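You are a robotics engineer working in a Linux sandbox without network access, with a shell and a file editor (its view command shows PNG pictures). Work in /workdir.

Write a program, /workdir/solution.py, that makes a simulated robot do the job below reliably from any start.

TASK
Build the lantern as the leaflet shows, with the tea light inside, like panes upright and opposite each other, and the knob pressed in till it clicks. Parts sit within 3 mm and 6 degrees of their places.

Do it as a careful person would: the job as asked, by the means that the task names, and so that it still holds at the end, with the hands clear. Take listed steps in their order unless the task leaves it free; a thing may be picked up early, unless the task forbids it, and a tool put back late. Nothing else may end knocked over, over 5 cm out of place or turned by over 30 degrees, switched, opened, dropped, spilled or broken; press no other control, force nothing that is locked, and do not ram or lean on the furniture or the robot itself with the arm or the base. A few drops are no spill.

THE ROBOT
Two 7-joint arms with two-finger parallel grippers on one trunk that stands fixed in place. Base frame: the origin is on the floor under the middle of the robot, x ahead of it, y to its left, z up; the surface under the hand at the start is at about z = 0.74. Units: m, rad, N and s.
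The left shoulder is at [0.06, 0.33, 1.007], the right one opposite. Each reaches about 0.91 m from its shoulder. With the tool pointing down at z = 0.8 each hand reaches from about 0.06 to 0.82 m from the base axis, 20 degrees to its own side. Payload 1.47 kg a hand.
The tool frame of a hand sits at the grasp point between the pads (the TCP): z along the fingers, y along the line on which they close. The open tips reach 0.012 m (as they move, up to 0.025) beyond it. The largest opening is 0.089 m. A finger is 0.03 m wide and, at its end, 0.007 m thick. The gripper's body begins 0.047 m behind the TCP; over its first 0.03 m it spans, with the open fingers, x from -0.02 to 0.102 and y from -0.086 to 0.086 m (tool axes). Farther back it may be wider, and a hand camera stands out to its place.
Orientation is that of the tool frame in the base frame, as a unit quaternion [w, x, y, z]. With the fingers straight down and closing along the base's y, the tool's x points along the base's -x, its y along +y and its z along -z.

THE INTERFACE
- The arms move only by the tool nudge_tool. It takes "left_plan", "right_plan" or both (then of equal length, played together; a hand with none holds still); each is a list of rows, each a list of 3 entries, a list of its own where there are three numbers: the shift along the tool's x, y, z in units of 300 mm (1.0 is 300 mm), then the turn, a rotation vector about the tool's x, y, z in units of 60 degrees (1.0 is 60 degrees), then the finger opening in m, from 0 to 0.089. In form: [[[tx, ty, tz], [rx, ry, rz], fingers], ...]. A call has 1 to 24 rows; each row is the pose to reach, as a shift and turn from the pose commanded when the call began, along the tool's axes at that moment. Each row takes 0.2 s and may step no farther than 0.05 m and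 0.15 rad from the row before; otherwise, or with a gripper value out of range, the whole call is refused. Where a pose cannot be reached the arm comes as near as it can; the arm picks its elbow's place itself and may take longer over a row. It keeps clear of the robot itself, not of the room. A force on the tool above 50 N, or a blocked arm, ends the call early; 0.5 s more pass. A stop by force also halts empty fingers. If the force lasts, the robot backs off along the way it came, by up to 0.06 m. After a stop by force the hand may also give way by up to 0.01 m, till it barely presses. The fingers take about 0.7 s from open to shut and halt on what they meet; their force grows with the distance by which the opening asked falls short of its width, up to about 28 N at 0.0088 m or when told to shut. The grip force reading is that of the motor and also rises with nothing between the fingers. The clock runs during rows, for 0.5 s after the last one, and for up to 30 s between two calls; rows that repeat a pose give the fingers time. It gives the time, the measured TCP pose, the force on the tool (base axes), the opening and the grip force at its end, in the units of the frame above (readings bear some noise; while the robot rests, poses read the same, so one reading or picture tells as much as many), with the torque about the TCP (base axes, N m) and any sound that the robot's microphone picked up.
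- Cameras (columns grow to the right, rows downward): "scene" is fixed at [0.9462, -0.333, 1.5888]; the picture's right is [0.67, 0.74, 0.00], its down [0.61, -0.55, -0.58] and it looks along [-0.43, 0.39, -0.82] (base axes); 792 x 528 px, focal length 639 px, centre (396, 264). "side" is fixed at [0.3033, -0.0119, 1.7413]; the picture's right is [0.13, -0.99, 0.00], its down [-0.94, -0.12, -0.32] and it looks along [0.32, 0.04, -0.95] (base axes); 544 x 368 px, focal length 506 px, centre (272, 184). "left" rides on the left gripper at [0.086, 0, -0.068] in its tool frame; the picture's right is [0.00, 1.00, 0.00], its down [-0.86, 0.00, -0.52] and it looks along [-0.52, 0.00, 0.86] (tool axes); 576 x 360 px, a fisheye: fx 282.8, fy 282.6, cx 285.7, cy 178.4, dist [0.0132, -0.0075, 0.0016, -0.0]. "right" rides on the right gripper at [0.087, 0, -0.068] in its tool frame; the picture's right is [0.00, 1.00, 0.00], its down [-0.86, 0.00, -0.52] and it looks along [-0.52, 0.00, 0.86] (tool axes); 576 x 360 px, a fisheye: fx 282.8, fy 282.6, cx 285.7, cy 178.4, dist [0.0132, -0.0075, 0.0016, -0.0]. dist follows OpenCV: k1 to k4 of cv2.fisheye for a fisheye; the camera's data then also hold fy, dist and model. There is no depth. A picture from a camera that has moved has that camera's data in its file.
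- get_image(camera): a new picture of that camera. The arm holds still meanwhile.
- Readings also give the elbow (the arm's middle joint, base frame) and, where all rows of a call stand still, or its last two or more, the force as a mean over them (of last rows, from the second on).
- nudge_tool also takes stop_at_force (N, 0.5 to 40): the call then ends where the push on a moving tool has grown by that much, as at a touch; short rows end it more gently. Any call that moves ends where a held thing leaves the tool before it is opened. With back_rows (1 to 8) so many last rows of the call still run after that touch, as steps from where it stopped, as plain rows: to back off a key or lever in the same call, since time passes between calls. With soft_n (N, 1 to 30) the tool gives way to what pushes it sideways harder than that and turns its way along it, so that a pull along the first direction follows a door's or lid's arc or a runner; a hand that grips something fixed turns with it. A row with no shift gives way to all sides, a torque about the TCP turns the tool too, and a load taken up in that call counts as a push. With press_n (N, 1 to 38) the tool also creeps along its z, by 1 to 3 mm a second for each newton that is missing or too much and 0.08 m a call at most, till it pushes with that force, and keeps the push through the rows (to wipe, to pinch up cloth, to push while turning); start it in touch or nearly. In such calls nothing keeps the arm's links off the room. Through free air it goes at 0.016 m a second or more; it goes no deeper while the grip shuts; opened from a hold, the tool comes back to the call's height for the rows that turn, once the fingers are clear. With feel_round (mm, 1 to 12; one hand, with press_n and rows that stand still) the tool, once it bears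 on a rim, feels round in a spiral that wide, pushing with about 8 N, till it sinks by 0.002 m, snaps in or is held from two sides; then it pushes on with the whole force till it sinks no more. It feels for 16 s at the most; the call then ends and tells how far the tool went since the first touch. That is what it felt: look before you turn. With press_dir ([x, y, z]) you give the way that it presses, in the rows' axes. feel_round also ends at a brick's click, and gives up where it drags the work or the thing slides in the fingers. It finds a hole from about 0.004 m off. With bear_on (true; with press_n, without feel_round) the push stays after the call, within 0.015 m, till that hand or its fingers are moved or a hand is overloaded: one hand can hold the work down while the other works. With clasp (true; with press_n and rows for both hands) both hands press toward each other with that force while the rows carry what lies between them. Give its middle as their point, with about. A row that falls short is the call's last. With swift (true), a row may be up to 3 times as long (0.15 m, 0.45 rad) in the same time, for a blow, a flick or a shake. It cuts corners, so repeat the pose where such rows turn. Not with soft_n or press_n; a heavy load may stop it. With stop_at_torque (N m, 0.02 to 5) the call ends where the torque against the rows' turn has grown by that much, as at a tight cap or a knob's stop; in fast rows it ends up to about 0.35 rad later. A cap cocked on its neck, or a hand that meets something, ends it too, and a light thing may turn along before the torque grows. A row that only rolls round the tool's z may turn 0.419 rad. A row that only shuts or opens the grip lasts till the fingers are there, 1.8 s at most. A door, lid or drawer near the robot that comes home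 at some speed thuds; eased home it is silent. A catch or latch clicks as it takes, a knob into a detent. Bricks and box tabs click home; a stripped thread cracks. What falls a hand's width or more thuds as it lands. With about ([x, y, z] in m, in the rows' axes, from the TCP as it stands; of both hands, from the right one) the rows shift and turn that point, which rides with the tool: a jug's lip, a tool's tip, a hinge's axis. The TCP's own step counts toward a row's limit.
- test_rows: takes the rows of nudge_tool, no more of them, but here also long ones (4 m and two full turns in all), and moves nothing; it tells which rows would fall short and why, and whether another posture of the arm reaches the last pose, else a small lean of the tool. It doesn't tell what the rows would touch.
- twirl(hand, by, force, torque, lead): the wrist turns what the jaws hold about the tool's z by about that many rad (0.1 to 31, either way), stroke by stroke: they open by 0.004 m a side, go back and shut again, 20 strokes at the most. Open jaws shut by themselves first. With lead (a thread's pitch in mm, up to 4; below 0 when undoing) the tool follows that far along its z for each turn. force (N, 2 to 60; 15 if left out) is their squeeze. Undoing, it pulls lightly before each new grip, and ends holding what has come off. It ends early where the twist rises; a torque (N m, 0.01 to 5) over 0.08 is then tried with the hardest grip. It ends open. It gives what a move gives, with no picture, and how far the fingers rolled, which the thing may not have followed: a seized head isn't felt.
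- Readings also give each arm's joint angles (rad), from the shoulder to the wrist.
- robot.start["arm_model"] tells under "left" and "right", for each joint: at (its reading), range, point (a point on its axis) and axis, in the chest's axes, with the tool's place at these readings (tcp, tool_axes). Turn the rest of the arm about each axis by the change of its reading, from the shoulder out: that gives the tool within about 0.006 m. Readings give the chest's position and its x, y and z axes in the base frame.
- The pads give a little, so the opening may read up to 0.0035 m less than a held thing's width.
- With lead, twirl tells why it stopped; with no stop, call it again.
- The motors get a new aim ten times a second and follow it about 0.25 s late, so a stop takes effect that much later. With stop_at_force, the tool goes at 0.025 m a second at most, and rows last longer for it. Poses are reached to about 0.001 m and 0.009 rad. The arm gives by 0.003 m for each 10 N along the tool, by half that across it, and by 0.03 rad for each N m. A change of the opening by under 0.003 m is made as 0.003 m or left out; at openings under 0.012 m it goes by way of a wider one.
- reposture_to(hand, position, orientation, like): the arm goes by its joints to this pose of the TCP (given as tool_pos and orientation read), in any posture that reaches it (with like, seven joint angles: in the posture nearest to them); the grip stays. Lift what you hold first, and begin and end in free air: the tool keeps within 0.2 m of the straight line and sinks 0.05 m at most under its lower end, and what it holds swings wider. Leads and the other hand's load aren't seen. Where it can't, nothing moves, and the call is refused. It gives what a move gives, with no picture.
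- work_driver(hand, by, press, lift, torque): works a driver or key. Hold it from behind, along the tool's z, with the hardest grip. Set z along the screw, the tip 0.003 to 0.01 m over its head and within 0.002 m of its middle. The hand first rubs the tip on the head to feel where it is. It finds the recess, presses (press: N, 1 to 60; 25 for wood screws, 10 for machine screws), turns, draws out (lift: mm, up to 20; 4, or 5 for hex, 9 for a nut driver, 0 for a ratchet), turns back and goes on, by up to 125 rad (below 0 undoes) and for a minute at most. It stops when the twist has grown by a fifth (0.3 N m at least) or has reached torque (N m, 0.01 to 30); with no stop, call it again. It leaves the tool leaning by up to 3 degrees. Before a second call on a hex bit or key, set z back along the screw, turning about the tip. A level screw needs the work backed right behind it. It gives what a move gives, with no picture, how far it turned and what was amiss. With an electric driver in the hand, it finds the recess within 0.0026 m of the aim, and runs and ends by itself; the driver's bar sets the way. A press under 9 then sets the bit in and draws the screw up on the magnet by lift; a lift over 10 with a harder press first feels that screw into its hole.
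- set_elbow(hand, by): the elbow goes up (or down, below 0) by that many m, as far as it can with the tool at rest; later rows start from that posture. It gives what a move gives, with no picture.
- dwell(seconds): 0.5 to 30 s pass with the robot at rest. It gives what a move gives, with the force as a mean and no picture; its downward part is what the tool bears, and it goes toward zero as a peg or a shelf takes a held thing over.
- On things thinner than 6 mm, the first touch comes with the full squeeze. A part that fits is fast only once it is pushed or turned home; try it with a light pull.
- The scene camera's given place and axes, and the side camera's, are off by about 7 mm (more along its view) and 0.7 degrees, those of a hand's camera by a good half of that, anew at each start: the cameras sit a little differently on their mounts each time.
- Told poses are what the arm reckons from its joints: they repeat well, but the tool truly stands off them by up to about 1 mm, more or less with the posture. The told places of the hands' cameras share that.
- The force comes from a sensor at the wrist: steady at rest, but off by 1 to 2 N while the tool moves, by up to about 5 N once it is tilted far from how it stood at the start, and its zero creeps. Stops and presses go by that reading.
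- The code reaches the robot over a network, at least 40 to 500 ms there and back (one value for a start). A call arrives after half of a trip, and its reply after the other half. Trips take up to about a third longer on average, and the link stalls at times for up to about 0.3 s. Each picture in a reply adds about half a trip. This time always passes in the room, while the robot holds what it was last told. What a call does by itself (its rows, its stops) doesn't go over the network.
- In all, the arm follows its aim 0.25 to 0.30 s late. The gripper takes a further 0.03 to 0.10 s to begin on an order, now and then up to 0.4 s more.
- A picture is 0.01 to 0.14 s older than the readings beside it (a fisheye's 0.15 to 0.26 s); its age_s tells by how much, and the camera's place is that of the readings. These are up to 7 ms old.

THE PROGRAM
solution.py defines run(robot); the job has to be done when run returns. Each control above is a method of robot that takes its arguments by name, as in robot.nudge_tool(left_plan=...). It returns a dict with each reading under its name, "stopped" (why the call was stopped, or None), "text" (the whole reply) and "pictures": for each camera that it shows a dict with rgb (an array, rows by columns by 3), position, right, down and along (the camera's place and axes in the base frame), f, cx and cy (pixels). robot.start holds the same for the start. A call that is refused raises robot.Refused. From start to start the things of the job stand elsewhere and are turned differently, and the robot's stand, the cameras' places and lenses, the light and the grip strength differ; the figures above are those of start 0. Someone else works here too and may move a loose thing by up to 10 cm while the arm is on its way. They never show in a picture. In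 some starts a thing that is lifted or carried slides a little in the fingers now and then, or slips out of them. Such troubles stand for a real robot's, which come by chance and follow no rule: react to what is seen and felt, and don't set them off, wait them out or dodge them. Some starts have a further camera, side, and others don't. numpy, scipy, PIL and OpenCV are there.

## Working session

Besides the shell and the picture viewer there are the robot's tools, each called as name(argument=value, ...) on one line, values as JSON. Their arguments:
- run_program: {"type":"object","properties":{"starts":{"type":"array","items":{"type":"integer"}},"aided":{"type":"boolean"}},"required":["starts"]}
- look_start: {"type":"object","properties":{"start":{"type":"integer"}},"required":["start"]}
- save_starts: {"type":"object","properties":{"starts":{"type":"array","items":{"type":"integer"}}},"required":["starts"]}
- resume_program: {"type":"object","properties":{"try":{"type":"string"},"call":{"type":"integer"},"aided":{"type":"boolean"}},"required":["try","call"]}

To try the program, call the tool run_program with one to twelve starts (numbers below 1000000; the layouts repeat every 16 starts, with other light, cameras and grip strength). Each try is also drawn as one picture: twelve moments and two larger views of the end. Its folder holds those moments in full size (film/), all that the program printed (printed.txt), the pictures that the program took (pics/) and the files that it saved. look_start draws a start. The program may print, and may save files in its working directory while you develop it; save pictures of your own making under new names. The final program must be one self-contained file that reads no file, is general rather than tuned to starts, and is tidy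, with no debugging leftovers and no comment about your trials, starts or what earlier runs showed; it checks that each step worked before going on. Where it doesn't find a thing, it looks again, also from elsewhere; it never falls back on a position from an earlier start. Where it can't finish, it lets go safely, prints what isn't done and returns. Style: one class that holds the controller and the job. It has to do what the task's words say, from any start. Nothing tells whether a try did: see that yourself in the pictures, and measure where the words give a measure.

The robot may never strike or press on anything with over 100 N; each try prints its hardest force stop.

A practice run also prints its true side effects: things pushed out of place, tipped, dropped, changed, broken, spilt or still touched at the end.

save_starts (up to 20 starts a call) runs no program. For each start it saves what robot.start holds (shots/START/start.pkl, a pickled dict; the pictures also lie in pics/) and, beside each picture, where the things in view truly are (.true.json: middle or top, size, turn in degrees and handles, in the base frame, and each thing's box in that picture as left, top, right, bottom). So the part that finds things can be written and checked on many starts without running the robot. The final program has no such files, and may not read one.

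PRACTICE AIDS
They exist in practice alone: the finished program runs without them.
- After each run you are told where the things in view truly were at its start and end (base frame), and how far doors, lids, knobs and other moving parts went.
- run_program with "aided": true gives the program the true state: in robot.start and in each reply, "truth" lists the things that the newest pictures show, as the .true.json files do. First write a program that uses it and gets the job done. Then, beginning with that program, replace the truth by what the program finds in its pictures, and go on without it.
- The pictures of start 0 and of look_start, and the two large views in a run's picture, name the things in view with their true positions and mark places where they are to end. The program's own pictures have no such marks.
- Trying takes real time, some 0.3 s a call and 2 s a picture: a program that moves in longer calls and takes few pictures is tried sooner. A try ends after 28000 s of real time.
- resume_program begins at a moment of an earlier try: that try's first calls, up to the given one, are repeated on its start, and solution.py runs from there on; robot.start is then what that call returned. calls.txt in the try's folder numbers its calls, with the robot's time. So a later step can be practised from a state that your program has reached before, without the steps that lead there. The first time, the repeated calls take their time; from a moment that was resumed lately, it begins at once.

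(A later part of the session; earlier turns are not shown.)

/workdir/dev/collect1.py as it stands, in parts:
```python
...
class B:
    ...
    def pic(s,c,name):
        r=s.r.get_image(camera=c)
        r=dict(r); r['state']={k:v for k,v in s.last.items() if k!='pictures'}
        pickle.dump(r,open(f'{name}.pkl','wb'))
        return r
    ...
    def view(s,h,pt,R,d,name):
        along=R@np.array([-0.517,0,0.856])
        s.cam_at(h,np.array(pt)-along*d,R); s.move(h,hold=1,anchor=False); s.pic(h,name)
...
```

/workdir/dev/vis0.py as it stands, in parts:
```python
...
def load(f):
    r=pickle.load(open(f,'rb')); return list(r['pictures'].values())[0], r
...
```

View /workdir/view/a.png

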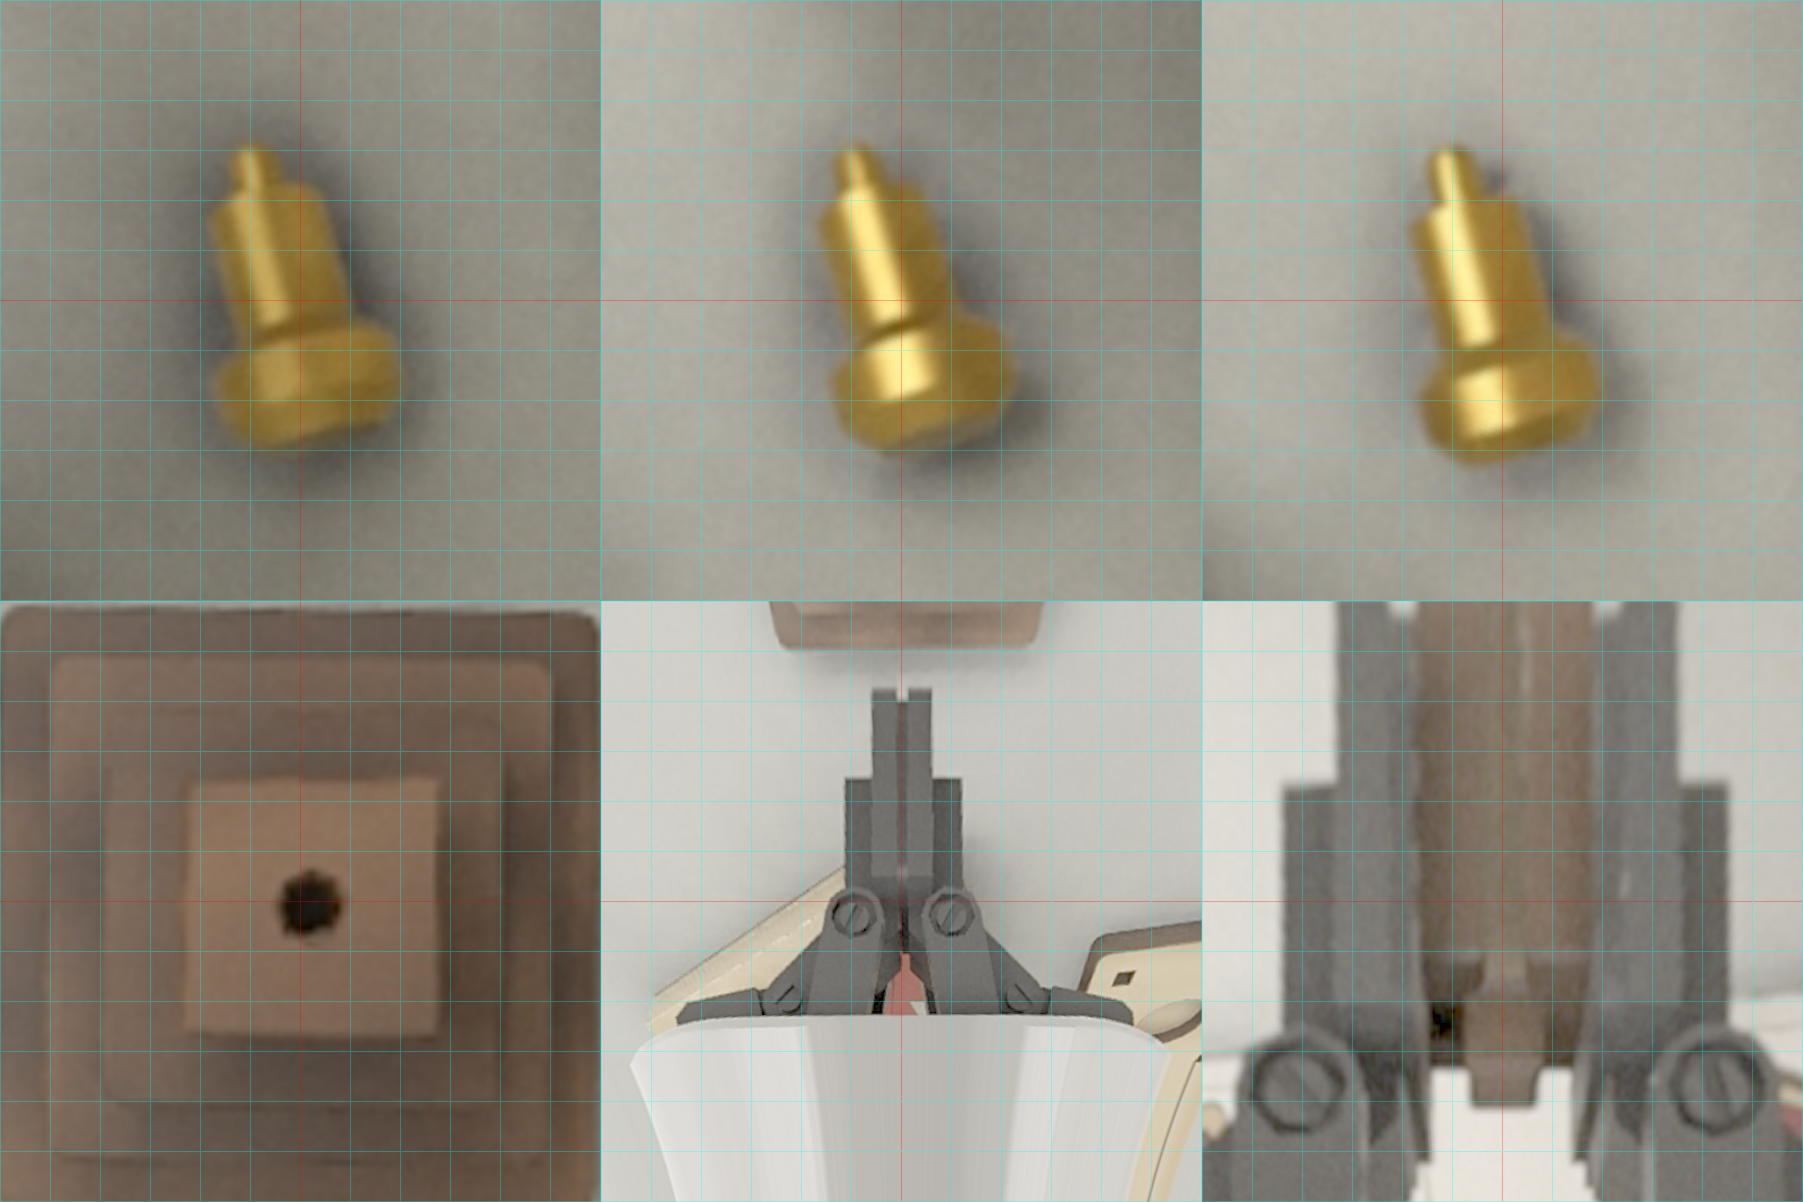

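```bash
mkdir -p /workdir/src; cd /workdir; cat > src/10_head.py <<'E'
"""Builds the wooden lantern with two arms, guided by the two hand cameras and by touch.

Lengths are in millimetres and angles in degrees (joints in radians); a pose is a 4 x 4 matrix.
Every thing is modelled as a few coloured convex solids. The models serve to find things in
pictures, to measure them by their edges, and to keep the hands clear of them.
"""
import itertools
from types import SimpleNamespace as Record

import cv2
import numpy as np
from numpy.linalg import inv, norm
from scipy import ndimage
from scipy.spatial import ConvexHull
from scipy.spatial.transform import Rotation

HANDS = ('left', 'right')
TABLE = 740.0
LIGHT, DARK, RED, GREEN, WHITE, BRASS, PLAIN, BLACK = range(8)


def pose(at=(0, 0, 0), turn=(0, 0, 0)):
    result = np.eye(4)
    result[:3, :3] = Rotation.from_rotvec(turn, degrees=True).as_matrix()
    result[:3, 3] = at
    return result


def yawed(angle, at=(0, 0, 0)):
    return pose(at, (0, 0, angle))


def raised(height):
    return pose((0, 0, height))


def moved(by, points):
    return np.asarray(points, float) @ by[:3, :3].T + by[:3, 3]


def turn_of(matrix):
    return Rotation.from_matrix(matrix[..., :3, :3]).as_rotvec(degrees=True)


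def unit(vectors):
    return vectors / (norm(vectors, axis=-1, keepdims=True) + 1e-12)


def slab(width, depth, low, high, at=(0, 0), corner=0.0):
    """Vertices of a box, its upright edges cut back by corner."""
    return [(at[0] + sx * (width / 2 - a), at[1] + sy * (depth / 2 - b), z)
            for sx in (-1, 1) for sy in (-1, 1) for z in (low, high) for a, b in {(corner, 0), (0, corner)}]


def lathed(*rings, sides=20):
    """Vertices of a round body through rings of (radius, height)."""
    angles = np.arange(sides) * 2 * np.pi / sides
    return [(r * np.cos(a), r * np.sin(a), z) for r, z in rings for a in angles]


def shape(*solids):
    """Faces, edge samples and skin samples of solids given as (vertices, side colour, cap colour)."""
    faces, colours, edges, skin = [], [], [], []
    for vertices, side, cap in solids:
        hull = ConvexHull(vertices)
        _, first, face_of = np.unique(hull.equations.round(4) + 0.0, axis=0, return_index=True, return_inverse=True)
        planes, face_of = hull.equations[first], face_of.ravel()
        colour = np.where(abs(planes[:, 2]) > 0.9, cap, side)
        faces.append(planes)
        colours.append(colour)
        for triangle, neighbours, face in zip(hull.points[hull.simplices], hull.neighbors, face_of):
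            for k, other in enumerate(face_of[neighbours]):
                a, b = np.delete(triangle, k, 0)
                length = norm(b - a)
                if face < other and length > 1.2:
                    count, trim = int(length // 3) + 1, min(1.5, length / 3) / length
                    for share in trim + (np.arange(count) + 0.5) / count * (1 - 2 * trim):
                        edges.append([*(a + share * (b - a)), *unit(b - a), *planes[face, :3], *planes[other, :3],
                                      colour[face] != colour[other]])
            steps = int(norm(triangle - np.roll(triangle, 1, 0), axis=1).max() // 5) + 1
            mix = np.array([(i, j, steps - i - j) for i in range(steps + 1) for j in range(steps + 1 - i)]) / steps
            skin.append(np.c_[mix @ triangle, np.tile([*planes[face, :3], colour[face]], (len(mix), 1))])
    most = max(map(len, faces))
    skin = np.vstack(skin)
    result = Record(faces=np.array([np.resize(f, (most, 4)) for f in faces]), edges=np.array(edges),
                    colours=np.array([np.resize(c, most) for c in colours]),
                    low=skin[:, :3].min(0), high=skin[:, :3].max(0))
    result.middle, result.radius = (result.low + result.high) / 2, norm(result.high - result.low) / 2
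    skin = skin[np.unique(np.c_[skin[:, :3] // 4, skin[:, 3:].round()], axis=0, return_index=True)[1]]
    skin = skin[distance(result, skin[:, :3] + 0.3 * skin[:, 3:6]) > 0]
    result.skin, result.normals, result.tints = skin[:, :3], skin[:, 3:6], skin[:, 6].astype(int)
    return result


def distance(form, points):
    """How far points lie outside a shape, measured square to its faces; below zero inside."""
    heights = points @ form.faces.reshape(-1, 4)[:, :3].T + form.faces[..., 3].ravel()
    return heights.reshape(len(points), *form.faces.shape[:2]).max(2).min(1)


def cast(things, origin, rays):
    """Depth and colour of what rays from origin meet first; PLAIN where they meet no thing."""
    depth, colour = np.full(len(rays), np.inf), np.full(len(rays), PLAIN)
    for thing in things:
        form, start = thing.shape, moved(inv(thing.pose), origin)
        local = rays @ thing.pose[:3, :3]
        near = np.flatnonzero(norm(np.cross(local, form.middle - start), axis=1) < form.radius)
        if not len(near):
            continue
        slope = (local[near] @ form.faces.reshape(-1, 4)[:, :3].T).reshape(len(near), *form.faces.shape[:2]) + 1e-12
        reach = -(form.faces[..., :3] @ start + form.faces[..., 3]) / slope
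        entries = np.where(slope < 0, reach, -np.inf)
        enter = entries.max(2)
        enter[(enter > np.where(slope > 0, reach, np.inf).min(2)) | (enter < 0)] = np.inf
        rows, solid = np.arange(len(near)), enter.argmin(1)
        nearer = enter[rows, solid] < depth[near]
        depth[near[nearer]] = enter[rows, solid][nearer]
        colour[near[nearer]] = form.colours[solid, entries[rows, solid].argmax(1)][nearer]
    return depth, colour


def project(view, points):
    """Pixels of points in a fisheye view."""
    local = (points - view.pose[:3, 3]) @ view.pose[:3, :3]
    aside = np.hypot(local[..., 0], local[..., 1]) + 1e-9
    angle = np.arctan2(aside, local[..., 2])
    bent = angle * np.polyval(view.lens, np.minimum(angle, 1.4) ** 2)
    return local[..., :2] * (bent / aside)[..., None] * view.focal + view.centre


def rays_of(view, pixels):
    flat = (pixels - view.centre) / view.focal
    angle = bent = norm(flat, axis=-1) + 1e-9
    for _ in range(4):
        angle = bent / np.polyval(view.lens, angle ** 2)
    return np.concatenate([flat * (np.sin(angle) / bent)[..., None], np.cos(angle)[..., None]], -1) @ view.pose[:3, :3].T


def sample(image, pixels):
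    """Interpolated values of an image at a table of pixels."""
    return cv2.remap(image, pixels.astype(np.float32), None, cv2.INTER_CUBIC, borderMode=cv2.BORDER_REPLICATE)


E
cat > src/20_parts.py <<'E'
# The parts. Each has its origin in the middle of the face that it stands on in the lantern.
CORNERS = [(-42, -42), (42, -42), (42, 42), (-42, 42)]
SHAPES = {
    'base': shape((slab(119.2, 119.2, 0, 14, corner=5), BLACK, LIGHT),
                  *[(slab(9, 9, 13, 14.05, at), LIGHT, BLACK) for at in CORNERS]),
    'tea light': shape((lathed((19, 0), (19, 20)), PLAIN, WHITE),
                       (lathed((2, 20), (4, 26), (3.7, 30), (1, 40), sides=10), BRASS, BRASS)),
    'post': shape((slab(18, 18, 0, 104), DARK, DARK), (slab(8, 8, -8, 113), DARK, DARK)),
    'red pane': shape((slab(73, 3, 0, 104), RED, RED)),
    'green pane': shape((slab(73, 3, 0, 104), GREEN, GREEN)),
    'frame': shape(*[(moved(yawed(90 * k), slab(118.8, 31.9, 0, 7, (0, 43.45), 0)), BLACK, LIGHT) for k in range(4)],
                   *[(slab(10, 10, -0.05, 7.05, at), LIGHT, BLACK) for at in CORNERS]),
    'roof': shape((slab(52, 52, -6, 0), DARK, DARK), (slab(72, 72, 0, 7, corner=2), DARK, DARK),
                  (slab(58, 58, 7, 14, corner=2), DARK, DARK), (slab(44, 44, 14, 21, corner=2), DARK, DARK),
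                  (slab(25, 25, 21, 34), DARK, DARK), (lathed((3.1, 33), (3.1, 34.05), sides=8), DARK, BLACK)),
    'knob': shape((lathed((1.7, -6), (2.4, -5), (2.4, 0), sides=10), BRASS, BRASS),
                  (lathed((5.5, 0), (5.5, 15), sides=16), BRASS, BRASS),
                  (lathed((7, 14), (9, 16), (9, 21.5), (6.5, 24), sides=16), BRASS, BRASS)),
    'post block': shape((slab(256, 56, 0, 16, corner=3), LIGHT, LIGHT)),
    'pane block': shape((slab(200, 100, 0, 23, corner=3), LIGHT, LIGHT)),
    'frame rest': shape((slab(80, 110, 0, 14), BLACK, BLACK)),
}


E
cat > dev/t_common.py <<'E'
import sys,pickle,glob,time,os
import numpy as np, cv2
np.set_printoptions(precision=2,suppress=True,linewidth=220)
def loadsrc(g,upto='99'):
    exec(compile(''.join(open(f).read() for f in sorted(glob.glob('/workdir/src/[0-9]*.py')) if os.path.basename(f)[:2]<=upto),'core','exec'),g)
loadsrc(globals(),os.environ.get('UPTO','99'))
NAMES={'lantern base':'base','grooved post':'post','battery tea light':'tea light','red star pane':'red pane','green tree pane':'green pane','top frame':'frame','lantern roof':'roof','brass knob':'knob','frame rest':'frame rest','post block':'post block','pane block':'pane block'}
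def from_truth(T):
    out=[]
    for t in T:
        k=NAMES.get(t['name'])
        if not k: continue
        f=SHAPES[k]; c=np.array(t['centre'])*1000
        P=yawed(t['yaw'],c)
        if k=='knob': P=P@pose(turn=(0,t['tilt'],0))
        P=P@pose(-f.middle)
        if any(o.kind==k and norm(o.pose[:3,3]-P[:3,3])<8 for o in out): continue
        out.append(Record(kind=k,shape=f,pose=P,t=t))
    return out
def rawview(f,h=None):
    r=pickle.load(open(f,'rb')); h,pic=list(r['pictures'].items())[0]
    told=np.eye(4); told[:3,:3]=Rotation.from_matrix(np.column_stack([pic['right'],pic['down'],pic['along']])).as_matrix(); told[:3,3]=np.array(pic['position'])*1000
    fx=os.path.dirname(f)+f'/fix_{h}.npy'; x=np.load(fx) if os.path.exists(fx) else np.zeros(6)
    return Record(told=told,pose=told@pose(x[:3]*1000,np.degrees(x[3:])),focal=np.array([pic['f'],pic['fy']]),centre=np.array([pic['cx'],pic['cy']]),lens=np.r_[np.array(pic['dist'])[::-1],1],rgb=pic['rgb'],r=r,hand=h)
def overlay(v,things,sc=3,crop=None,rgb=None):
    im=(255*((v.rgb if rgb is None else rgb)[:,:,::-1]/255.)**0.7).astype(np.uint8); im=cv2.resize(im,None,fx=sc,fy=sc,interpolation=cv2.INTER_CUBIC)
    for t in things:
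        P=moved(t.pose,t.shape.edges[:,:3]); d=P-v.pose[:3,3]; dep,_=cast(things,v.pose[:3,3],unit(d))
        for u in project(v,P[dep>norm(d,axis=1)-0.5]):
            if abs(u).max()<2000: cv2.circle(im,tuple(np.round((u+0.5)*sc-0.5).astype(int).tolist()),1,(255,255,0),-1)
    if crop is not None:
        c=(project(v,np.array(crop[0],float))*sc).astype(int); r=crop[1]
        im=cv2.getRectSubPix(im,(2*r,2*r),tuple(map(float,c)))
    return im
def mont(ims,cols,out='/workdir/view/a.png'):
    H=max(i.shape[0] for i in ims);W=max(i.shape[1] for i in ims); rows=(len(ims)+cols-1)//cols
    o=np.zeros((rows*H,cols*W,3),np.uint8)
    for k,i in enumerate(ims): o[(k//cols)*H:(k//cols)*H+i.shape[0],(k%cols)*W:(k%cols)*W+i.shape[1]]=i
    cv2.imwrite(out,o)
E
cat > dev/t1.py <<'E'
import time; t0=time.time()
from t_common import *
print(time.time()-t0,{k:(len(s.edges),len(s.skin),s.faces.shape) for k,s in SHAPES.items()})
d='runs/007_start2/'; T=from_truth(pickle.load(open(d+'truth.pkl','rb')))
g=lambda k:[t for t in T if t.kind==k][0]
ims=[overlay(rawview(d+n+'.pkl'),T,sc,(moved(g(k).pose,g(k).shape.middle),300)) for n,k,sc in(('roof0','roof',4),('roof1','roof',4),('roof3','roof',4),('knob1','knob',6),('frame2','tea light',6))]
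d='runs/003_start0/'; T=from_truth(pickle.load(open('runs/006_start16/truth.pkl','rb')))
ims+=[overlay(rawview(d+n+'.pkl'),T,sc,(moved(g(k).pose,g(k).shape.middle),300)) for n,k,sc in(('tea0','tea light',6),)]
mont(ims,3)
E
python dev/t1.py
```

```text
0.8720817565917969 {'base': (488, 2268, (5, 10, 4)), 'tea light': (340, 534, (2, 32, 4)), 'post': (384, 694, (2, 6, 4)), 'red pane': (248, 1220, (1, 6, 4)), 'green pane': (248, 1220, (1, 6, 4)), 'frame': (1040, 1799, (8, 6, 4)), 'roof': (808, 1349, (6, 10, 4)), 'knob': (354, 233, (3, 50, 4)), 'post block': (468, 2711, (1, 10, 4)), 'pane block': (468, 3290, (1, 10, 4)), 'frame rest': (276, 1528, (1, 6, 4))}
```

View /workdir/view/a.png

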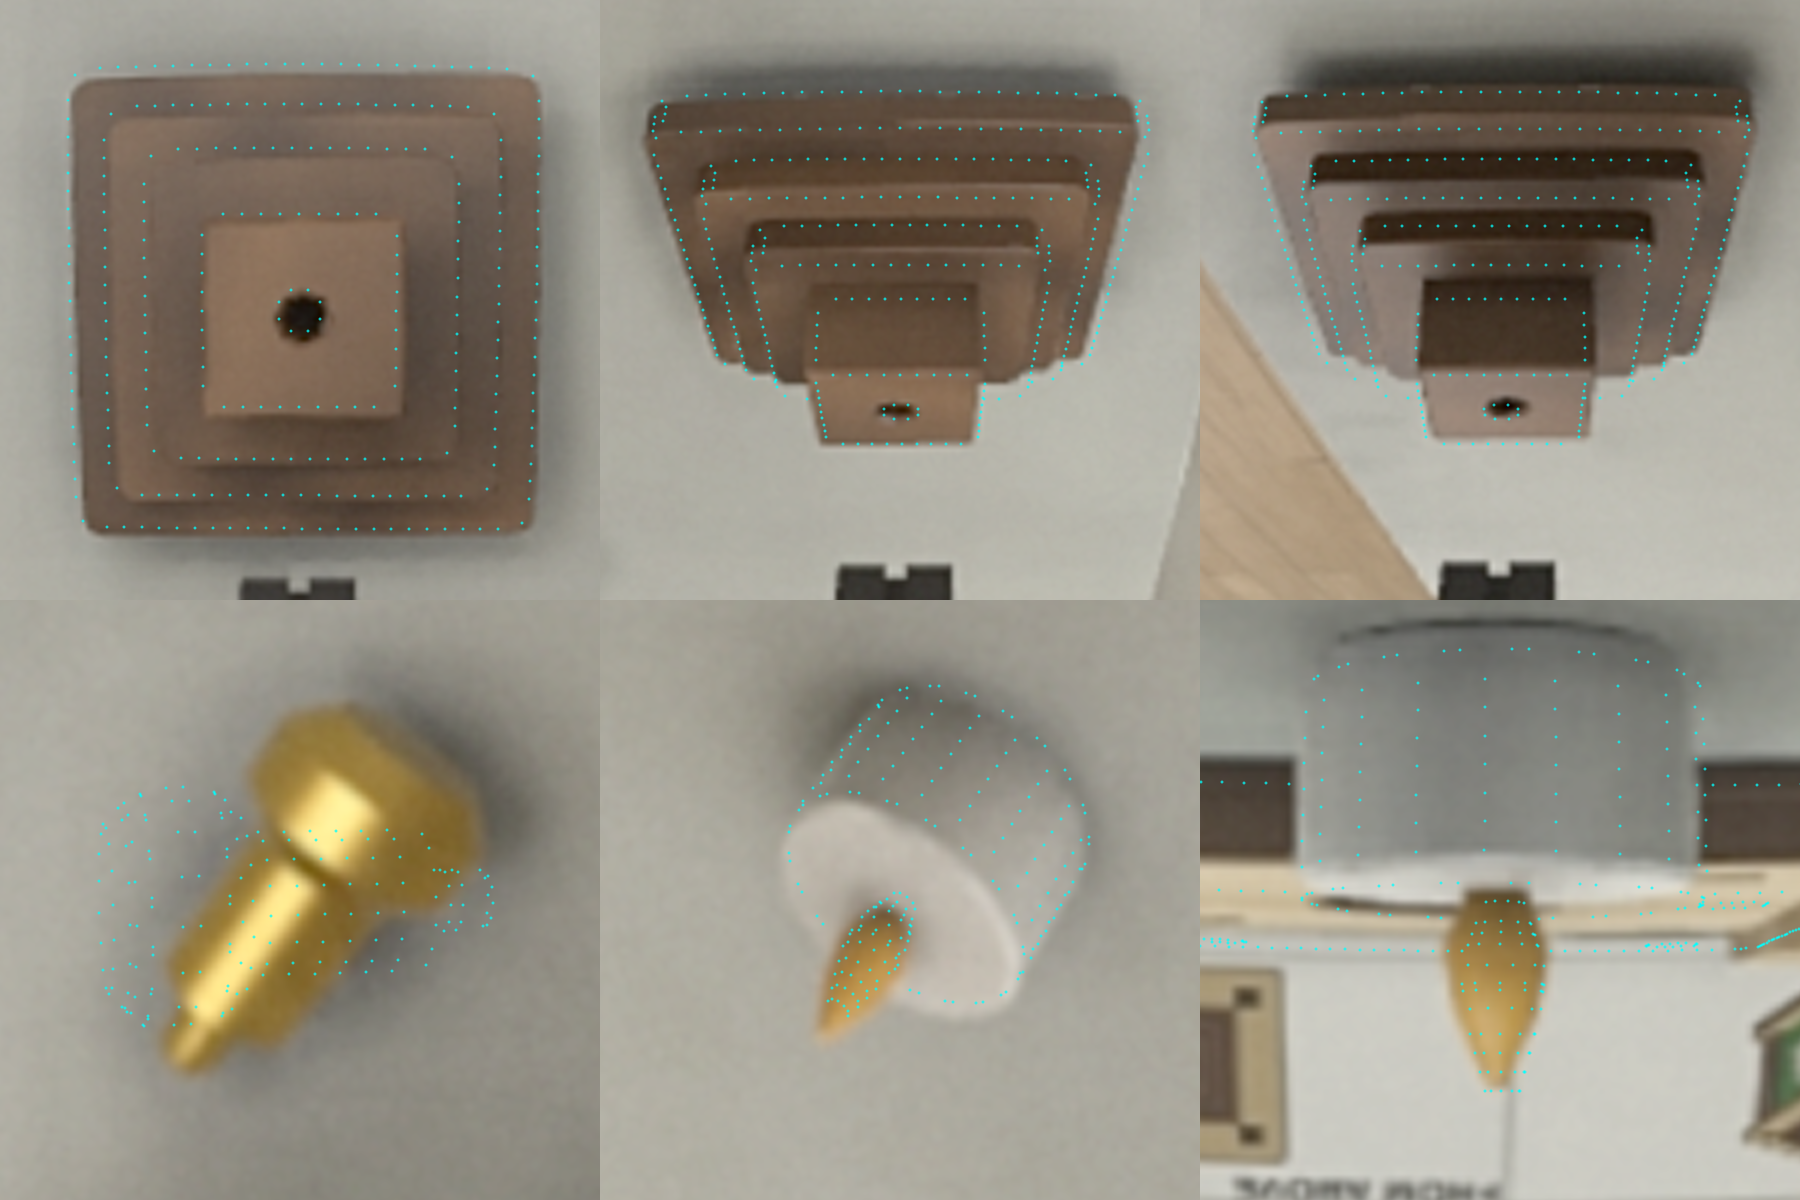

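```bash
cd /workdir; python - <<'E'
s=open('src/20_parts.py').read()
s=s.replace("""(slab(72, 72, 0, 7, corner=2), DARK, DARK),
                  (slab(58, 58, 7, 14, corner=2), DARK, DARK), (slab(44, 44, 14, 21, corner=2), DARK, DARK),
                  (slab(25, 25, 21, 34), DARK, DARK)""","""(slab(71.6, 71.6, 0, 6, corner=2), DARK, DARK),
                  (slab(57.6, 57.6, 6, 12, corner=2), DARK, DARK), (slab(43, 43, 12, 18, corner=2), DARK, DARK),
                  (slab(26, 26, 18, 34), DARK, DARK)""")
s=s.replace("lathed((19, 0), (19, 20))","lathed((19, 0), (19, 20.5))").replace("lathed((2, 20), (4, 26), (3.7, 30), (1, 40), sides=10)","lathed((2.8, 20.5), (4.4, 25), (4, 30), (1, 40.5), sides=10)")
open('src/20_parts.py','w').write(s)
E
cat > dev/t2.py <<'E'
from t_common import *
import matplotlib; matplotlib.use('Agg')
E
cat > dev/t2.py <<'E'
from t_common import *
data={k:[] for k in range(9)}
gy,gx=np.mgrid[2:200:2,20:556:2]; px=np.c_[gx.ravel(),gy.ravel()].astype(float)
for s in range(16,24):
    d=f'runs/006_start{s}/'; T0=pickle.load(open(d+'truth.pkl','rb')); tabs=[]
    fs=sorted(glob.glob(d+'s[lr]*.pkl')+glob.glob(d+'c[lr]*[0246].pkl')+glob.glob(d+'preleft.pkl'))
    for f in fs: T0+=pickle.load(open(f,'rb')).get('truth',[]) if 'pre' not in f else []
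    T=from_truth(T0); kn=[t for t in T if t.kind=='knob'][0]; T=[t for t in T if t.kind!='knob']
    for f in fs:
        v=rawview(f); R=rays_of(v,px); dep,col=cast(T,v.pose[:3,3],R)
        G=v.pose[:3,3]+R*((TABLE-v.pose[2,3])/R[:,2])[:,None]; on=(R[:,2]<-0.2)&(G[:,0]>380)&(G[:,0]<760)&(abs(G[:,1])<600)
        col=np.where(np.isinf(dep),np.where(on,PLAIN,-1),np.where(col==PLAIN,8,col))
        c=np.array(kn.t['centre'])*1000; dk=norm(np.cross(R,c-v.pose[:3,3]),axis=1); col[(dk<22)&np.isinf(dep)]=-1
        C=col.reshape(gy.shape); ok=(ndimage.minimum_filter(C,3)==ndimage.maximum_filter(C,3)).ravel()
        ok|=(col==BRASS)|((dk<4.5)&np.isinf(dep)); col[(dk<4.5)&np.isinf(dep)]=BRASS
        im=cv2.GaussianBlur(v.rgb.astype(np.float32),(0,0),0.8)[gy,gx].reshape(-1,3)
        if (col==PLAIN).sum()<200: continue
        tab=np.median(im[col==PLAIN],0); tabs.append(tab)
        L=np.log(im/tab+0.05); F=np.c_[L[:,0]-L[:,1],L[:,2]-L[:,1],L[:,1]]
        for k in data:
            x=F[ok&(col==k)]; data[k].append(x[np.random.permutation(len(x))[:300]])
    tabs=np.array(tabs); print(s,np.percentile(tabs[:,1],[0,50,100]),'R/G',np.percentile(tabs[:,0]/tabs[:,1],[0,50,100]),'B/G',np.percentile(tabs[:,2]/tabs[:,1],[0,50,100]))
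cols=[(80,200,255),(20,60,140),(0,0,255),(0,200,0),(255,255,255),(0,255,255),(200,200,0),(255,0,255),(255,120,0)]
ims=[np.zeros((600,600,3),np.uint8) for _ in range(3)]
for k in [7,0,1,2,3,6,5,8,4]:
    x=np.vstack(data[k]); print(k,len(x),np.median(x,0),1.48*np.median(abs(x-np.median(x,0)),0),np.percentile(x,5,0),np.percentile(x,95,0))
    x=x[np.random.permutation(len(x))[:6000]]
    for im,(a,b,sa,sb,oa,ob) in zip(ims,((0,1,250,250,200,150),(0,2,250,180,200,130),(1,2,250,180,450,130))):
        u=np.clip(x[:,a]*sa+oa,0,599).astype(int); w=np.clip(-x[:,b]*sb+ob,0,599).astype(int); im[w,u]=cols[k]
mont(ims,3); pickle.dump(data,open('dev/colours.pkl','wb'))
E
python dev/t2.py
```

```text
16 [123.52 140.01 161.64] R/G [0.98 0.99 1.  ] B/G [0.9  0.92 0.94]
17 [107.74 127.32 154.23] R/G [1.02 1.04 1.05] B/G [0.88 0.9  0.92]
18 [122.19 138.08 160.72] R/G [1.01 1.09 1.1 ] B/G [0.89 0.9  0.93]
19 [114.68 135.71 156.12] R/G [0.99 0.99 1.01] B/G [0.92 0.93 0.94]
20 [131.36 151.45 175.31] R/G [0.97 1.02 1.02] B/G [0.89 0.91 0.92]
21 [138.58 164.32 183.06] R/G [1.03 1.05 1.05] B/G [0.89 0.9  0.92]
22 [140.31 159.22 191.24] R/G [1.02 1.03 1.11] B/G [0.85 0.88 0.89]
23 [130.07 160.59 181.07] R/G [1.02 1.03 1.03] B/G [0.9  0.91 0.92]
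7 10413 [ 0.24 -0.19 -1.15] [0.09 0.1  0.37] [ 0.11 -0.36 -1.96] [ 0.35 -0.03 -0.63]
0 36180 [ 0.14 -0.22  0.02] [0.02 0.04 0.18] [ 0.12 -0.29 -0.52] [ 0.2  -0.16  0.21]
1 22236 [ 0.26 -0.22 -0.96] [0.05 0.08 0.24] [ 0.15 -0.34 -1.41] [ 0.34 -0.05 -0.52]
2 9833 [ 0.8  -0.09 -1.1 ] [0.28 0.07 0.46] [ 0.09 -0.22 -1.66] [ 1.12  0.01 -0.24]
3 7171 [-0.23 -0.52 -0.62] [0.25 0.24 0.23] [-0.5  -0.77 -0.92] [ 0.11 -0.1  -0.13]
6 40800 [0.   0.   0.05] [0.01 0.01 0.09] [-0.01 -0.02 -0.19] [0.01 0.02 0.19]
5 1078 [ 0.25 -0.62 -0.22] [0.07 0.23 0.26] [ 0.1  -0.9  -0.57] [ 0.33 -0.1   0.18]
8 1033 [ 0.02 -0.01 -0.24] [0.01 0.03 0.24] [ 0.01 -0.07 -0.56] [0.06 0.02 0.05]
4 3253 [0.02 0.01 0.24] [0.01 0.01 0.09] [ 0.01 -0.01  0.07] [0.04 0.03 0.42]
```

View /workdir/view/a.png

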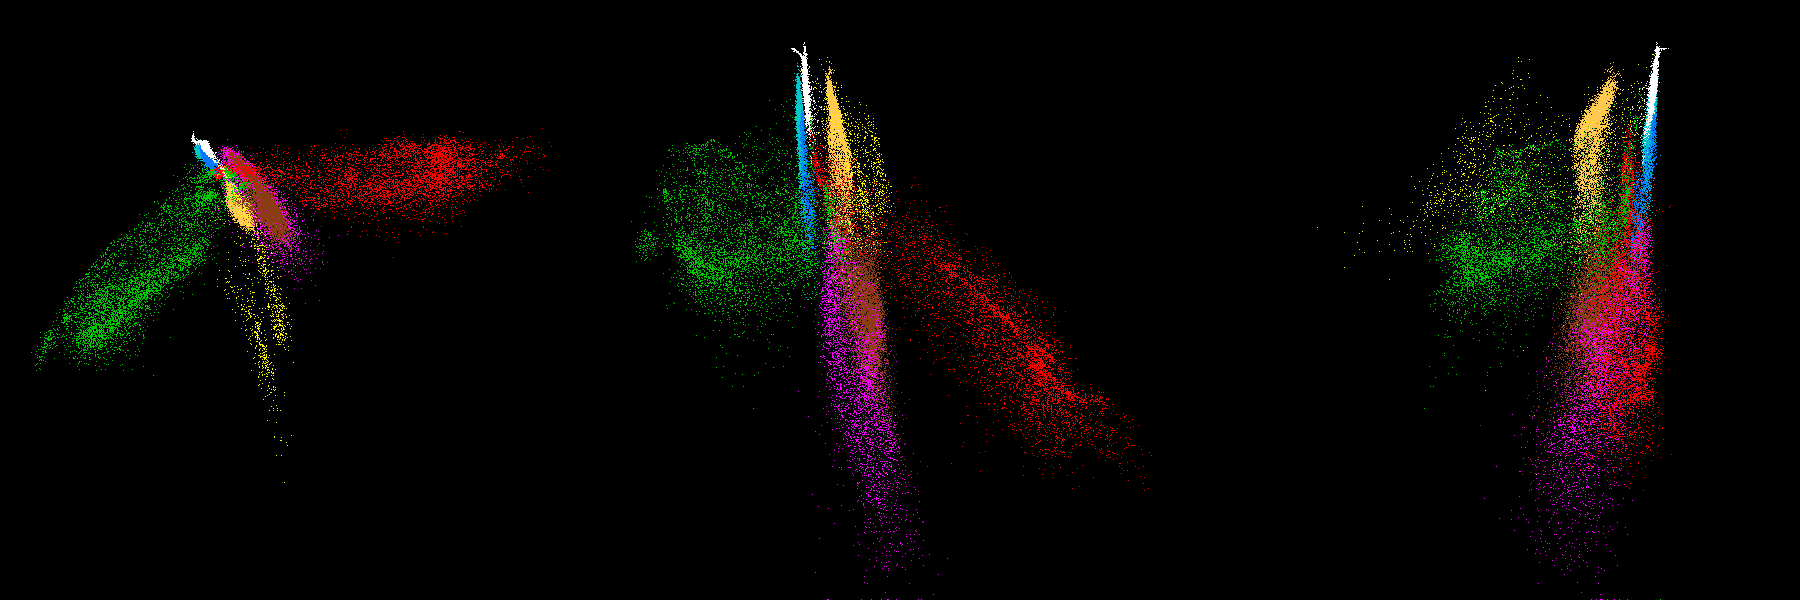

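```bash
cd /workdir; python - <<'E'
import json,glob,numpy as np,collections
D=collections.defaultdict(list)
for s in range(16):
    for f in glob.glob(f'shots/{s}/pics/*.true.json'):
        for t in json.load(open(f))['things']: D[t['name']].append(t['centre'])
for k,v in D.items(): print(k,np.min(v,0),np.max(v,0))
E
cat > src/30_vision.py <<'E'
FINGER = shape((slab(30, 7, -19, 0, (0, 3.5)), BLACK, BLACK), (slab(30, 12.5, -43, -19, (0, 6.25)), BLACK, BLACK),
               (slab(30, 16, -43, -42, (0, 8)) + slab(30, 43, -70, -62, (0, 21.5)), BLACK, BLACK))
PALM = shape((slab(42, 104, -80, -47), BLACK, BLACK), (slab(84, 116, -160, -75, corner=20), BLACK, BLACK),
             (slab(32, 50, -135, -80, (-50, 0)), BLACK, BLACK), (lathed((52, -300), (52, -160), sides=8), BLACK, BLACK))
CAMERA = shape((slab(84, 70, -115, -47, (62, 0)), BLACK, BLACK))


def finger_tip(opening):
    """How far the finger tips reach beyond the grasp point."""
    return np.sqrt(55 ** 2 - (opening / 2 - 9) ** 2) - 30


def gripper(tool, opening, camera=True):
    finger = pose((0, opening / 2, finger_tip(opening)))
    pieces = [(FINGER, tool @ finger), (FINGER, tool @ yawed(180) @ finger), (PALM, tool)] + [(CAMERA, tool)] * camera
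    return [Record(shape=form, pose=where) for form, where in pieces]


def sigmoid(x):
    return 1 / (1 + np.exp(-np.clip(x, -30, 30)))


def read_colours(view, rgb):
    """Gives a view its picture, balanced on the table's colour, and each pixel's likeness to each material."""
    height, width = rgb.shape[:2]
    eye = view.pose[:3, 3]
    rays = rays_of(view, np.stack(np.mgrid[1:height:3, 1:width:3][::-1], -1))
    hidden = np.isfinite(cast(view.rig, eye, rays.reshape(-1, 3))[0]).reshape(rays.shape[:2])
    hidden |= rays @ view.pose[:3, 2] < 0.5
    ground = eye + rays * ((TABLE - eye[2]) / np.minimum(rays[..., 2:], -0.01))
    smooth = cv2.GaussianBlur(rgb.astype(np.float32), (0, 0), 0.8) + 0.5
    logs = np.log(smooth[1::3, 1::3])
    chroma, tint = logs[..., ::2] - logs[..., 1:2], np.array([0.02, -0.1])
    bare = ~hidden & (logs[..., 1] > np.percentile(logs[..., 1], 90) - 0.9)
    near = bare & (abs(ground[..., 0] - 570) < 200) & (abs(ground[..., 1]) < 600)
    for window in (0.11, 0.05, 0.03):
        alike = norm(chroma - tint, axis=-1) < window
        alike &= near if (near & alike).sum() > 300 else bare
        tint = np.median(chroma[alike], 0) if alike.any() else tint
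    table = np.exp((np.median(logs[..., 1][alike]) if alike.any() else 5) + np.insert(tint, 1, 0)).astype(np.float32)
    view.image = rgb / table
    view.hidden = cv2.resize(ndimage.binary_dilation(hidden).astype(np.uint8), (width, height)) > 0
    logs = np.log(smooth / table + 0.05)
    level = logs[..., 1]
    r, b = logs[..., 0] - level, logs[..., 2] - level
    red, green = sigmoid((r + 0.55 * b - 0.27) / 0.025), sigmoid((-r - 0.15 * b - 0.07) / 0.015)
    brass = sigmoid((-b - 0.39) / 0.03) * sigmoid((level + 0.95) / 0.08) * (1 - green)
    wood = sigmoid((r - 0.3 * b - 0.125) / 0.018) * (1 - red) * (1 - green) * (1 - brass)
    pale = sigmoid((level - 3 * b - 3.45 * r + 0.48) / 0.08)
    black = sigmoid((-level - 1.75) / 0.12)
    plain = np.clip(1 - wood - red - green - brass, 0, 1) * sigmoid((level + 1) / 0.1)
    weight = cv2.resize(plain, None, fx=0.25, fy=0.25, interpolation=cv2.INTER_AREA) + 1e-4
    around = cv2.GaussianBlur(weight * cv2.resize(level, weight.shape[::-1]), (0, 0), 7) / cv2.GaussianBlur(weight, (0, 0), 7)
    white = plain * sigmoid((level - cv2.resize(around, (width, height)) + 3 * (r + b) - 0.14) / 0.05)
    view.belief = np.stack([wood * pale, wood * (1 - pale) * (1 - black), red, green, white, brass, plain, black], -1)


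def in_picture(view, pixels, margin=4):
    return ((pixels > margin) & (pixels < np.array(view.image.shape[1::-1]) - 1 - margin)).all(-1)


def look_up(table, pixels, *channel):
    columns = np.clip(pixels[..., 0].round().astype(int), 0, table.shape[1] - 1)
    return table[(np.clip(pixels[..., 1].round().astype(int), 0, table.shape[0] - 1), columns, *channel)]


def expected_edges(view, thing, scenery):
    """The edge samples of a thing that part two materials in a view: points, normals and the two colours."""
    eye, edges = view.pose[:3, 3], thing.shape.edges
    sight = moved(inv(thing.pose), eye) - edges[:, :3]
    first, second = (sight * edges[:, 6:9]).sum(1) > 0, (sight * edges[:, 9:12]).sum(1) > 0
    edges = edges[(first != second) | (first & (edges[:, 12] > 0))]
    points = moved(thing.pose, edges[:, :3])
    pixels = project(view, points)
    along = project(view, moved(thing.pose, edges[:, :3] + 0.2 * edges[:, 3:6])) - pixels
    keep = in_picture(view, pixels, 6)
    points, pixels, normals = points[keep], pixels[keep], unit(along[keep])[:, ::-1] * (1, -1)
    probes = pixels[:, None] + np.array([0, -2.0, -0.5, 0.5, 2.0])[:, None] * normals[:, None]
    depth, colour = (a.reshape(-1, 5) for a in cast(scenery + view.rig, eye, rays_of(view, probes).reshape(-1, 3)))
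    keep = ((depth[:, 0] > norm(points - eye, axis=1) - 0.7) & (colour[:, 1] == colour[:, 2])
            & (colour[:, 3] == colour[:, 4]) & (colour[:, 2] != colour[:, 3]) & (colour[:, 2:4].min(1) < PLAIN))
    return points[keep], normals[keep], colour[keep, 2:4]


def trace_edges(view, pixels, normals, colours, reach):
    """Seeks each edge along its normal: the offset in pixels, its likeness to the one expected, its bright side."""
    steps = np.arange(-reach - 2, reach + 2.1, 0.5)
    line = pixels[:, None] + steps[:, None] * normals[:, None]
    profile = sum(sample(view.image, line + k * normals[:, None, ::-1] * (1, -1)) for k in (-1, 0, 1)) / 3
    slope = ndimage.gaussian_filter1d(profile, 1.3, axis=1, order=1, mode='nearest')
    strength = norm(slope, axis=2)
    before, after = (look_up(view.belief, line, colours[:, k:k + 1]) for k in (0, 1))
    known = colours < PLAIN
    likeness = np.maximum((before[:, :-8] - before[:, 8:]) * known[:, :1], (after[:, 8:] - after[:, :-8]) * known[:, 1:])
    middle = strength[:, 4:-4]
    peaks = (middle >= strength[:, 3:-5]) & (middle >= strength[:, 5:-3])
    score = np.clip(likeness, 0, 1) * peaks * np.sqrt(middle) * np.exp(-0.5 * (steps[4:-4] / (reach + 1)) ** 2)
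    rows, best = np.arange(len(pixels)), score.argmax(1)
    a, b, c = (strength[rows, best + k] for k in (3, 4, 5))
    offset = steps[best + 4] + 0.25 * np.clip((a - c) / np.minimum(a - 2 * b + c, -1e-9), -1, 1)
    return offset, (likeness * peaks)[rows, best], np.sign(slope[rows, best + 4].sum(1))


def fit(group, scenery, views, spread, reaches=(6, 3, 2), axes=None, mount=None):
    """Moves a group of things as one until their edges lie on those in the views.

    spread is the doubt about the present pose: shifts and turns in the given axes. With mount, the
    camera's seat on the hand is adjusted as well. Returns the share of edge samples that agree.
    """
    if axes is None:
        axes = pose(moved(group[0].pose, group[0].shape.middle))
    scenery = group + [t for t in scenery if not any(t is g for g in group)]
    starts = [inv(axes) @ thing.pose for thing in group]
    stiffness = 1 / np.r_[spread, 0.3, (4, 4, 8, 0.8, 0.8, 0.8) if mount is not None else [1e-6] * 6] ** 2
    state, support = np.zeros(13), 0.0
    for reach in reaches:
        centre, marks = axes @ pose(state[:3], state[3:6]), []
        for view in views:
            found = [expected_edges(view, thing, scenery) for thing in group]
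            points, normals, colours = (np.concatenate(column) for column in zip(*found))
            if len(points) > 3:
                pixels = project(view, points)
                offset, likeness, bright = trace_edges(view, pixels, normals, colours, reach)
                marks.append((view, moved(inv(centre), points), normals, (pixels * normals).sum(1) + offset,
                              np.clip(likeness * 2 - 0.3, 0, 1), bright))
        if not marks:
            return 0.0
        for scale in np.geomspace(reach / 2, reach / 5, 4):
            matrix, vector, agree = np.diag(stiffness), -stiffness * state, []
            for view, local, normals, seen, trust, bright in marks:
                points = moved(centre, local)
                across = (project(view, points + 0.1 * np.eye(4, 3, -1)[:, None]) * normals).sum(2)
                miss, gradient = seen - across[0] - state[6] * bright, (across[1:] - across[0]).T / 0.1
                levers = [np.radians(np.cross(points - about[:3, 3], gradient)) for about in (centre, view.pose)]
                rows = np.c_[gradient @ axes[:3, :3], levers[0] @ axes[:3, :3], bright,
                             -gradient @ view.pose[:3, :3], -levers[1] @ view.pose[:3, :3]]
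                weight = trust / (1 + (miss / scale) ** 2) ** 1.5 * min(1, 25 / len(miss)) / 0.2 ** 2
                matrix += rows.T @ (rows * weight[:, None])
                vector += rows.T @ (miss * weight)
                agree.append((trust > 0.3) & (abs(miss) < 1.1))
            state += np.linalg.solve(matrix, vector)
            centre, support = axes @ pose(state[:3], state[3:6]), np.concatenate(agree)
            for view in views if mount is not None else ():
                view.pose = view.told @ mount @ pose(state[7:10], state[10:])
        for thing, start in zip(group, starts):
            thing.pose = centre @ start
    if mount is not None:
        mount[:] = mount @ pose(state[7:10], state[10:])
    return support.sum() / (len(support) + 4)


def visible(view, points, scenery):
    sight = points - view.pose[:3, 3]
    return in_picture(view, project(view, points)) & (
        cast(scenery + view.rig, view.pose[:3, 3], unit(sight))[0] > norm(sight, axis=1) - 1)


def filling(thing, scenery, views):
    """The share of a thing's visible skin that has the colour it should have."""
    chosen = np.flatnonzero(thing.shape.tints < PLAIN)
    chosen = chosen[::len(chosen) // 250 + 1]
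    points, total, count = moved(thing.pose, thing.shape.skin[chosen]), 0.0, 1.0
    for view in views:
        facing = -(unit(points - view.pose[:3, 3]) * (thing.shape.normals[chosen] @ thing.pose[:3, :3].T)).sum(1)
        weight = np.clip(facing, 0, 1) * visible(view, points, scenery + [thing])
        total += weight @ look_up(view.belief, project(view, points), thing.shape.tints[chosen])
        count += weight.sum()
    return total / count


def carve(views, low, high, step=4.0):
    """For each cell of a block of space and each material: how well all views agree that it is there."""
    cells = np.stack(np.meshgrid(*[np.arange(a, b, step, np.float32) for a, b in zip(low, high)], indexing='ij'), -1)
    points = cells.reshape(-1, 3)
    total, count = np.zeros((len(points), PLAIN), np.float32), np.zeros(len(points), np.float32)
    for view in views:
        shown = np.stack([cv2.dilate(view.belief[..., k], np.ones((3, 3))) for k in range(PLAIN)], -1)
        evidence = np.log(np.minimum(shown + 0.2 * (1 - view.belief[..., PLAIN:BLACK]) + 0.02, 1))
        near = np.flatnonzero(norm(points - view.pose[:3, 3], axis=1) < 600)
        pixels = project(view, points[near])
        seen = in_picture(view, pixels, 1) & ~look_up(view.hidden, pixels)
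        total[near[seen]] += look_up(evidence, pixels[seen])
        count[near[seen]] += 1
    agreement = np.exp(total / np.maximum(count, 1)[:, None]) * (count[:, None] >= 2)
    return Record(points=points, agreement=agreement, size=np.array(cells.shape[:3]), low=np.array(low), step=step)


def propose(space, form, attitudes, count):
    """The poses at which a shape best fills carved space; attitudes are (turn, height of origin or None)."""
    tints = [tint for tint in np.unique(form.tints) if tint < PLAIN]
    draw = np.random.default_rng(0)
    inner = np.concatenate([draw.choice(np.flatnonzero(form.tints == tint), 70 // len(tints)) for tint in tints[::-1]])
    halo = form.skin + 9 * form.normals
    outer = draw.choice(np.flatnonzero(distance(form, halo) > 7), 90)
    probes = np.r_[form.skin[inner], halo[outer]]
    colours = np.r_[form.tints[inner], np.where(form.tints[outer] < PLAIN, form.tints[outer], tints[0])]
    strides = np.array([space.size[1] * space.size[2], space.size[2], 1])
    anchors = [int(np.argmin(norm(form.skin[inner] - form.middle, axis=1) + 99 * (form.tints[inner] != tints[-1])))]
    seeds = np.flatnonzero(space.agreement[:, colours[anchors[0]]] > 0.45)
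    cells, ranked = np.stack(np.unravel_index(seeds, space.size), 1), []
    for turn, height in attitudes:
        offsets = moved(turn, probes)
        origins = space.points[seeds] - offsets[anchors[0]]
        if height is None:
            chosen = np.flatnonzero(abs(origins[:, 2] + moved(turn, form.skin[::5])[:, 2].min() - TABLE - 10) < 15)
        else:
            chosen = np.flatnonzero(abs(origins[:, 2] - height) <= space.step / 2)
            origins[:, 2] = height
        if not len(chosen):
            continue
        at = cells[chosen, None] + ((offsets - offsets[anchors[0]]) / space.step).round().astype(int)
        values = space.agreement[np.clip(at, 0, space.size - 1) @ strides, colours]
        above = at[:, len(inner):, 2] >= 0
        score = values[:, :len(inner)].mean(1) - 0.7 * (values[:, len(inner):] * above).sum(1) / (above.sum(1) + 1)
        ranked += [(score[k], pose(origins[chosen[k]]) @ turn) for k in np.argsort(-score)[:4 * count]]
    result = []
    for score, where in sorted(ranked, key=lambda entry: -entry[0]):
        if score > 0.1 and all(norm(moved(where, form.middle) - moved(other, form.middle)) > 12 for _, other in result):
            result.append((score, where))
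            if len(result) == count:
                break
    return result


E
cat >> dev/t_common.py <<'E'
def fullview(f,nofix=False):
    v=rawview(f); st=v.r['state']; h=v.hand
    if nofix: v.pose=v.told.copy()
    q=st[h+'_orientation']; tool=pose(np.array(st[h+'_tool_pos'])*1000); tool[:3,:3]=Rotation.from_quat(q,scalar_first=True).as_matrix()
    v.tool=tool; v.rig=gripper(tool,st[h+'_width']*1000,False); read_colours(v,v.rgb); return v
PAL=np.array([(80,200,255),(20,60,140),(0,0,255),(0,200,0),(255,255,255),(0,255,255),(90,90,90),(120,0,120)],float)
def classpic(v):
    B=v.belief.copy(); B[...,PLAIN]-=B[...,WHITE]; im=np.clip(B@PAL,0,255).astype(np.uint8); im[v.hidden]=im[v.hidden]//2+np.array([100,30,0],np.uint8); return im
def alltruth(d):
    T0=pickle.load(open(d+'truth.pkl','rb'))
    for f in glob.glob(d+'s[lr]*.pkl')+glob.glob(d+'c[lr]*.pkl'): T0+=pickle.load(open(f,'rb')).get('truth',[])
    return from_truth(T0)
E
cat > dev/t3.py <<'E'
from t_common import *
ims=[]
for f in ['006_start16/sleft1','006_start18/sleft1','006_start22/sright3','006_start17/preright','006_start18/carleft1','007_start2/frame1']:
    t=time.time(); v=fullview('runs/'+f+'.pkl'); print(time.time()-t); ims.append(classpic(v))
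mont(ims,3)
E
python dev/t3.py
```

```text
lantern base [ 0.461 -0.069  0.747] [0.701 0.171 0.747]
grooved post [0.618 0.012 0.808] [0.759 0.551 0.808]
battery tea light [ 0.408 -0.125  0.76 ] [0.801 0.459 0.76 ]
red star pane [ 0.555 -0.312  0.797] [0.708 0.071 0.797]
green tree pane [ 0.586 -0.412  0.797] [ 0.726 -0.029  0.797]
top frame [0.446 0.182 0.757] [0.593 0.463 0.757]
lantern roof [ 0.422 -0.261  0.76 ] [0.681 0.137 0.76 ]
brass knob [0.53  0.003 0.747] [0.764 0.442 0.747]
frame rest [0.446 0.184 0.747] [0.534 0.463 0.747]
post block [0.663 0.064 0.748] [0.742 0.328 0.748]
pane block [ 0.598 -0.336  0.751] [ 0.701 -0.02   0.751]
0.08665919303894043
0.04233694076538086
0.043677330017089844
0.03719925880432129
0.04123353958129883
0.03874015808105469
```

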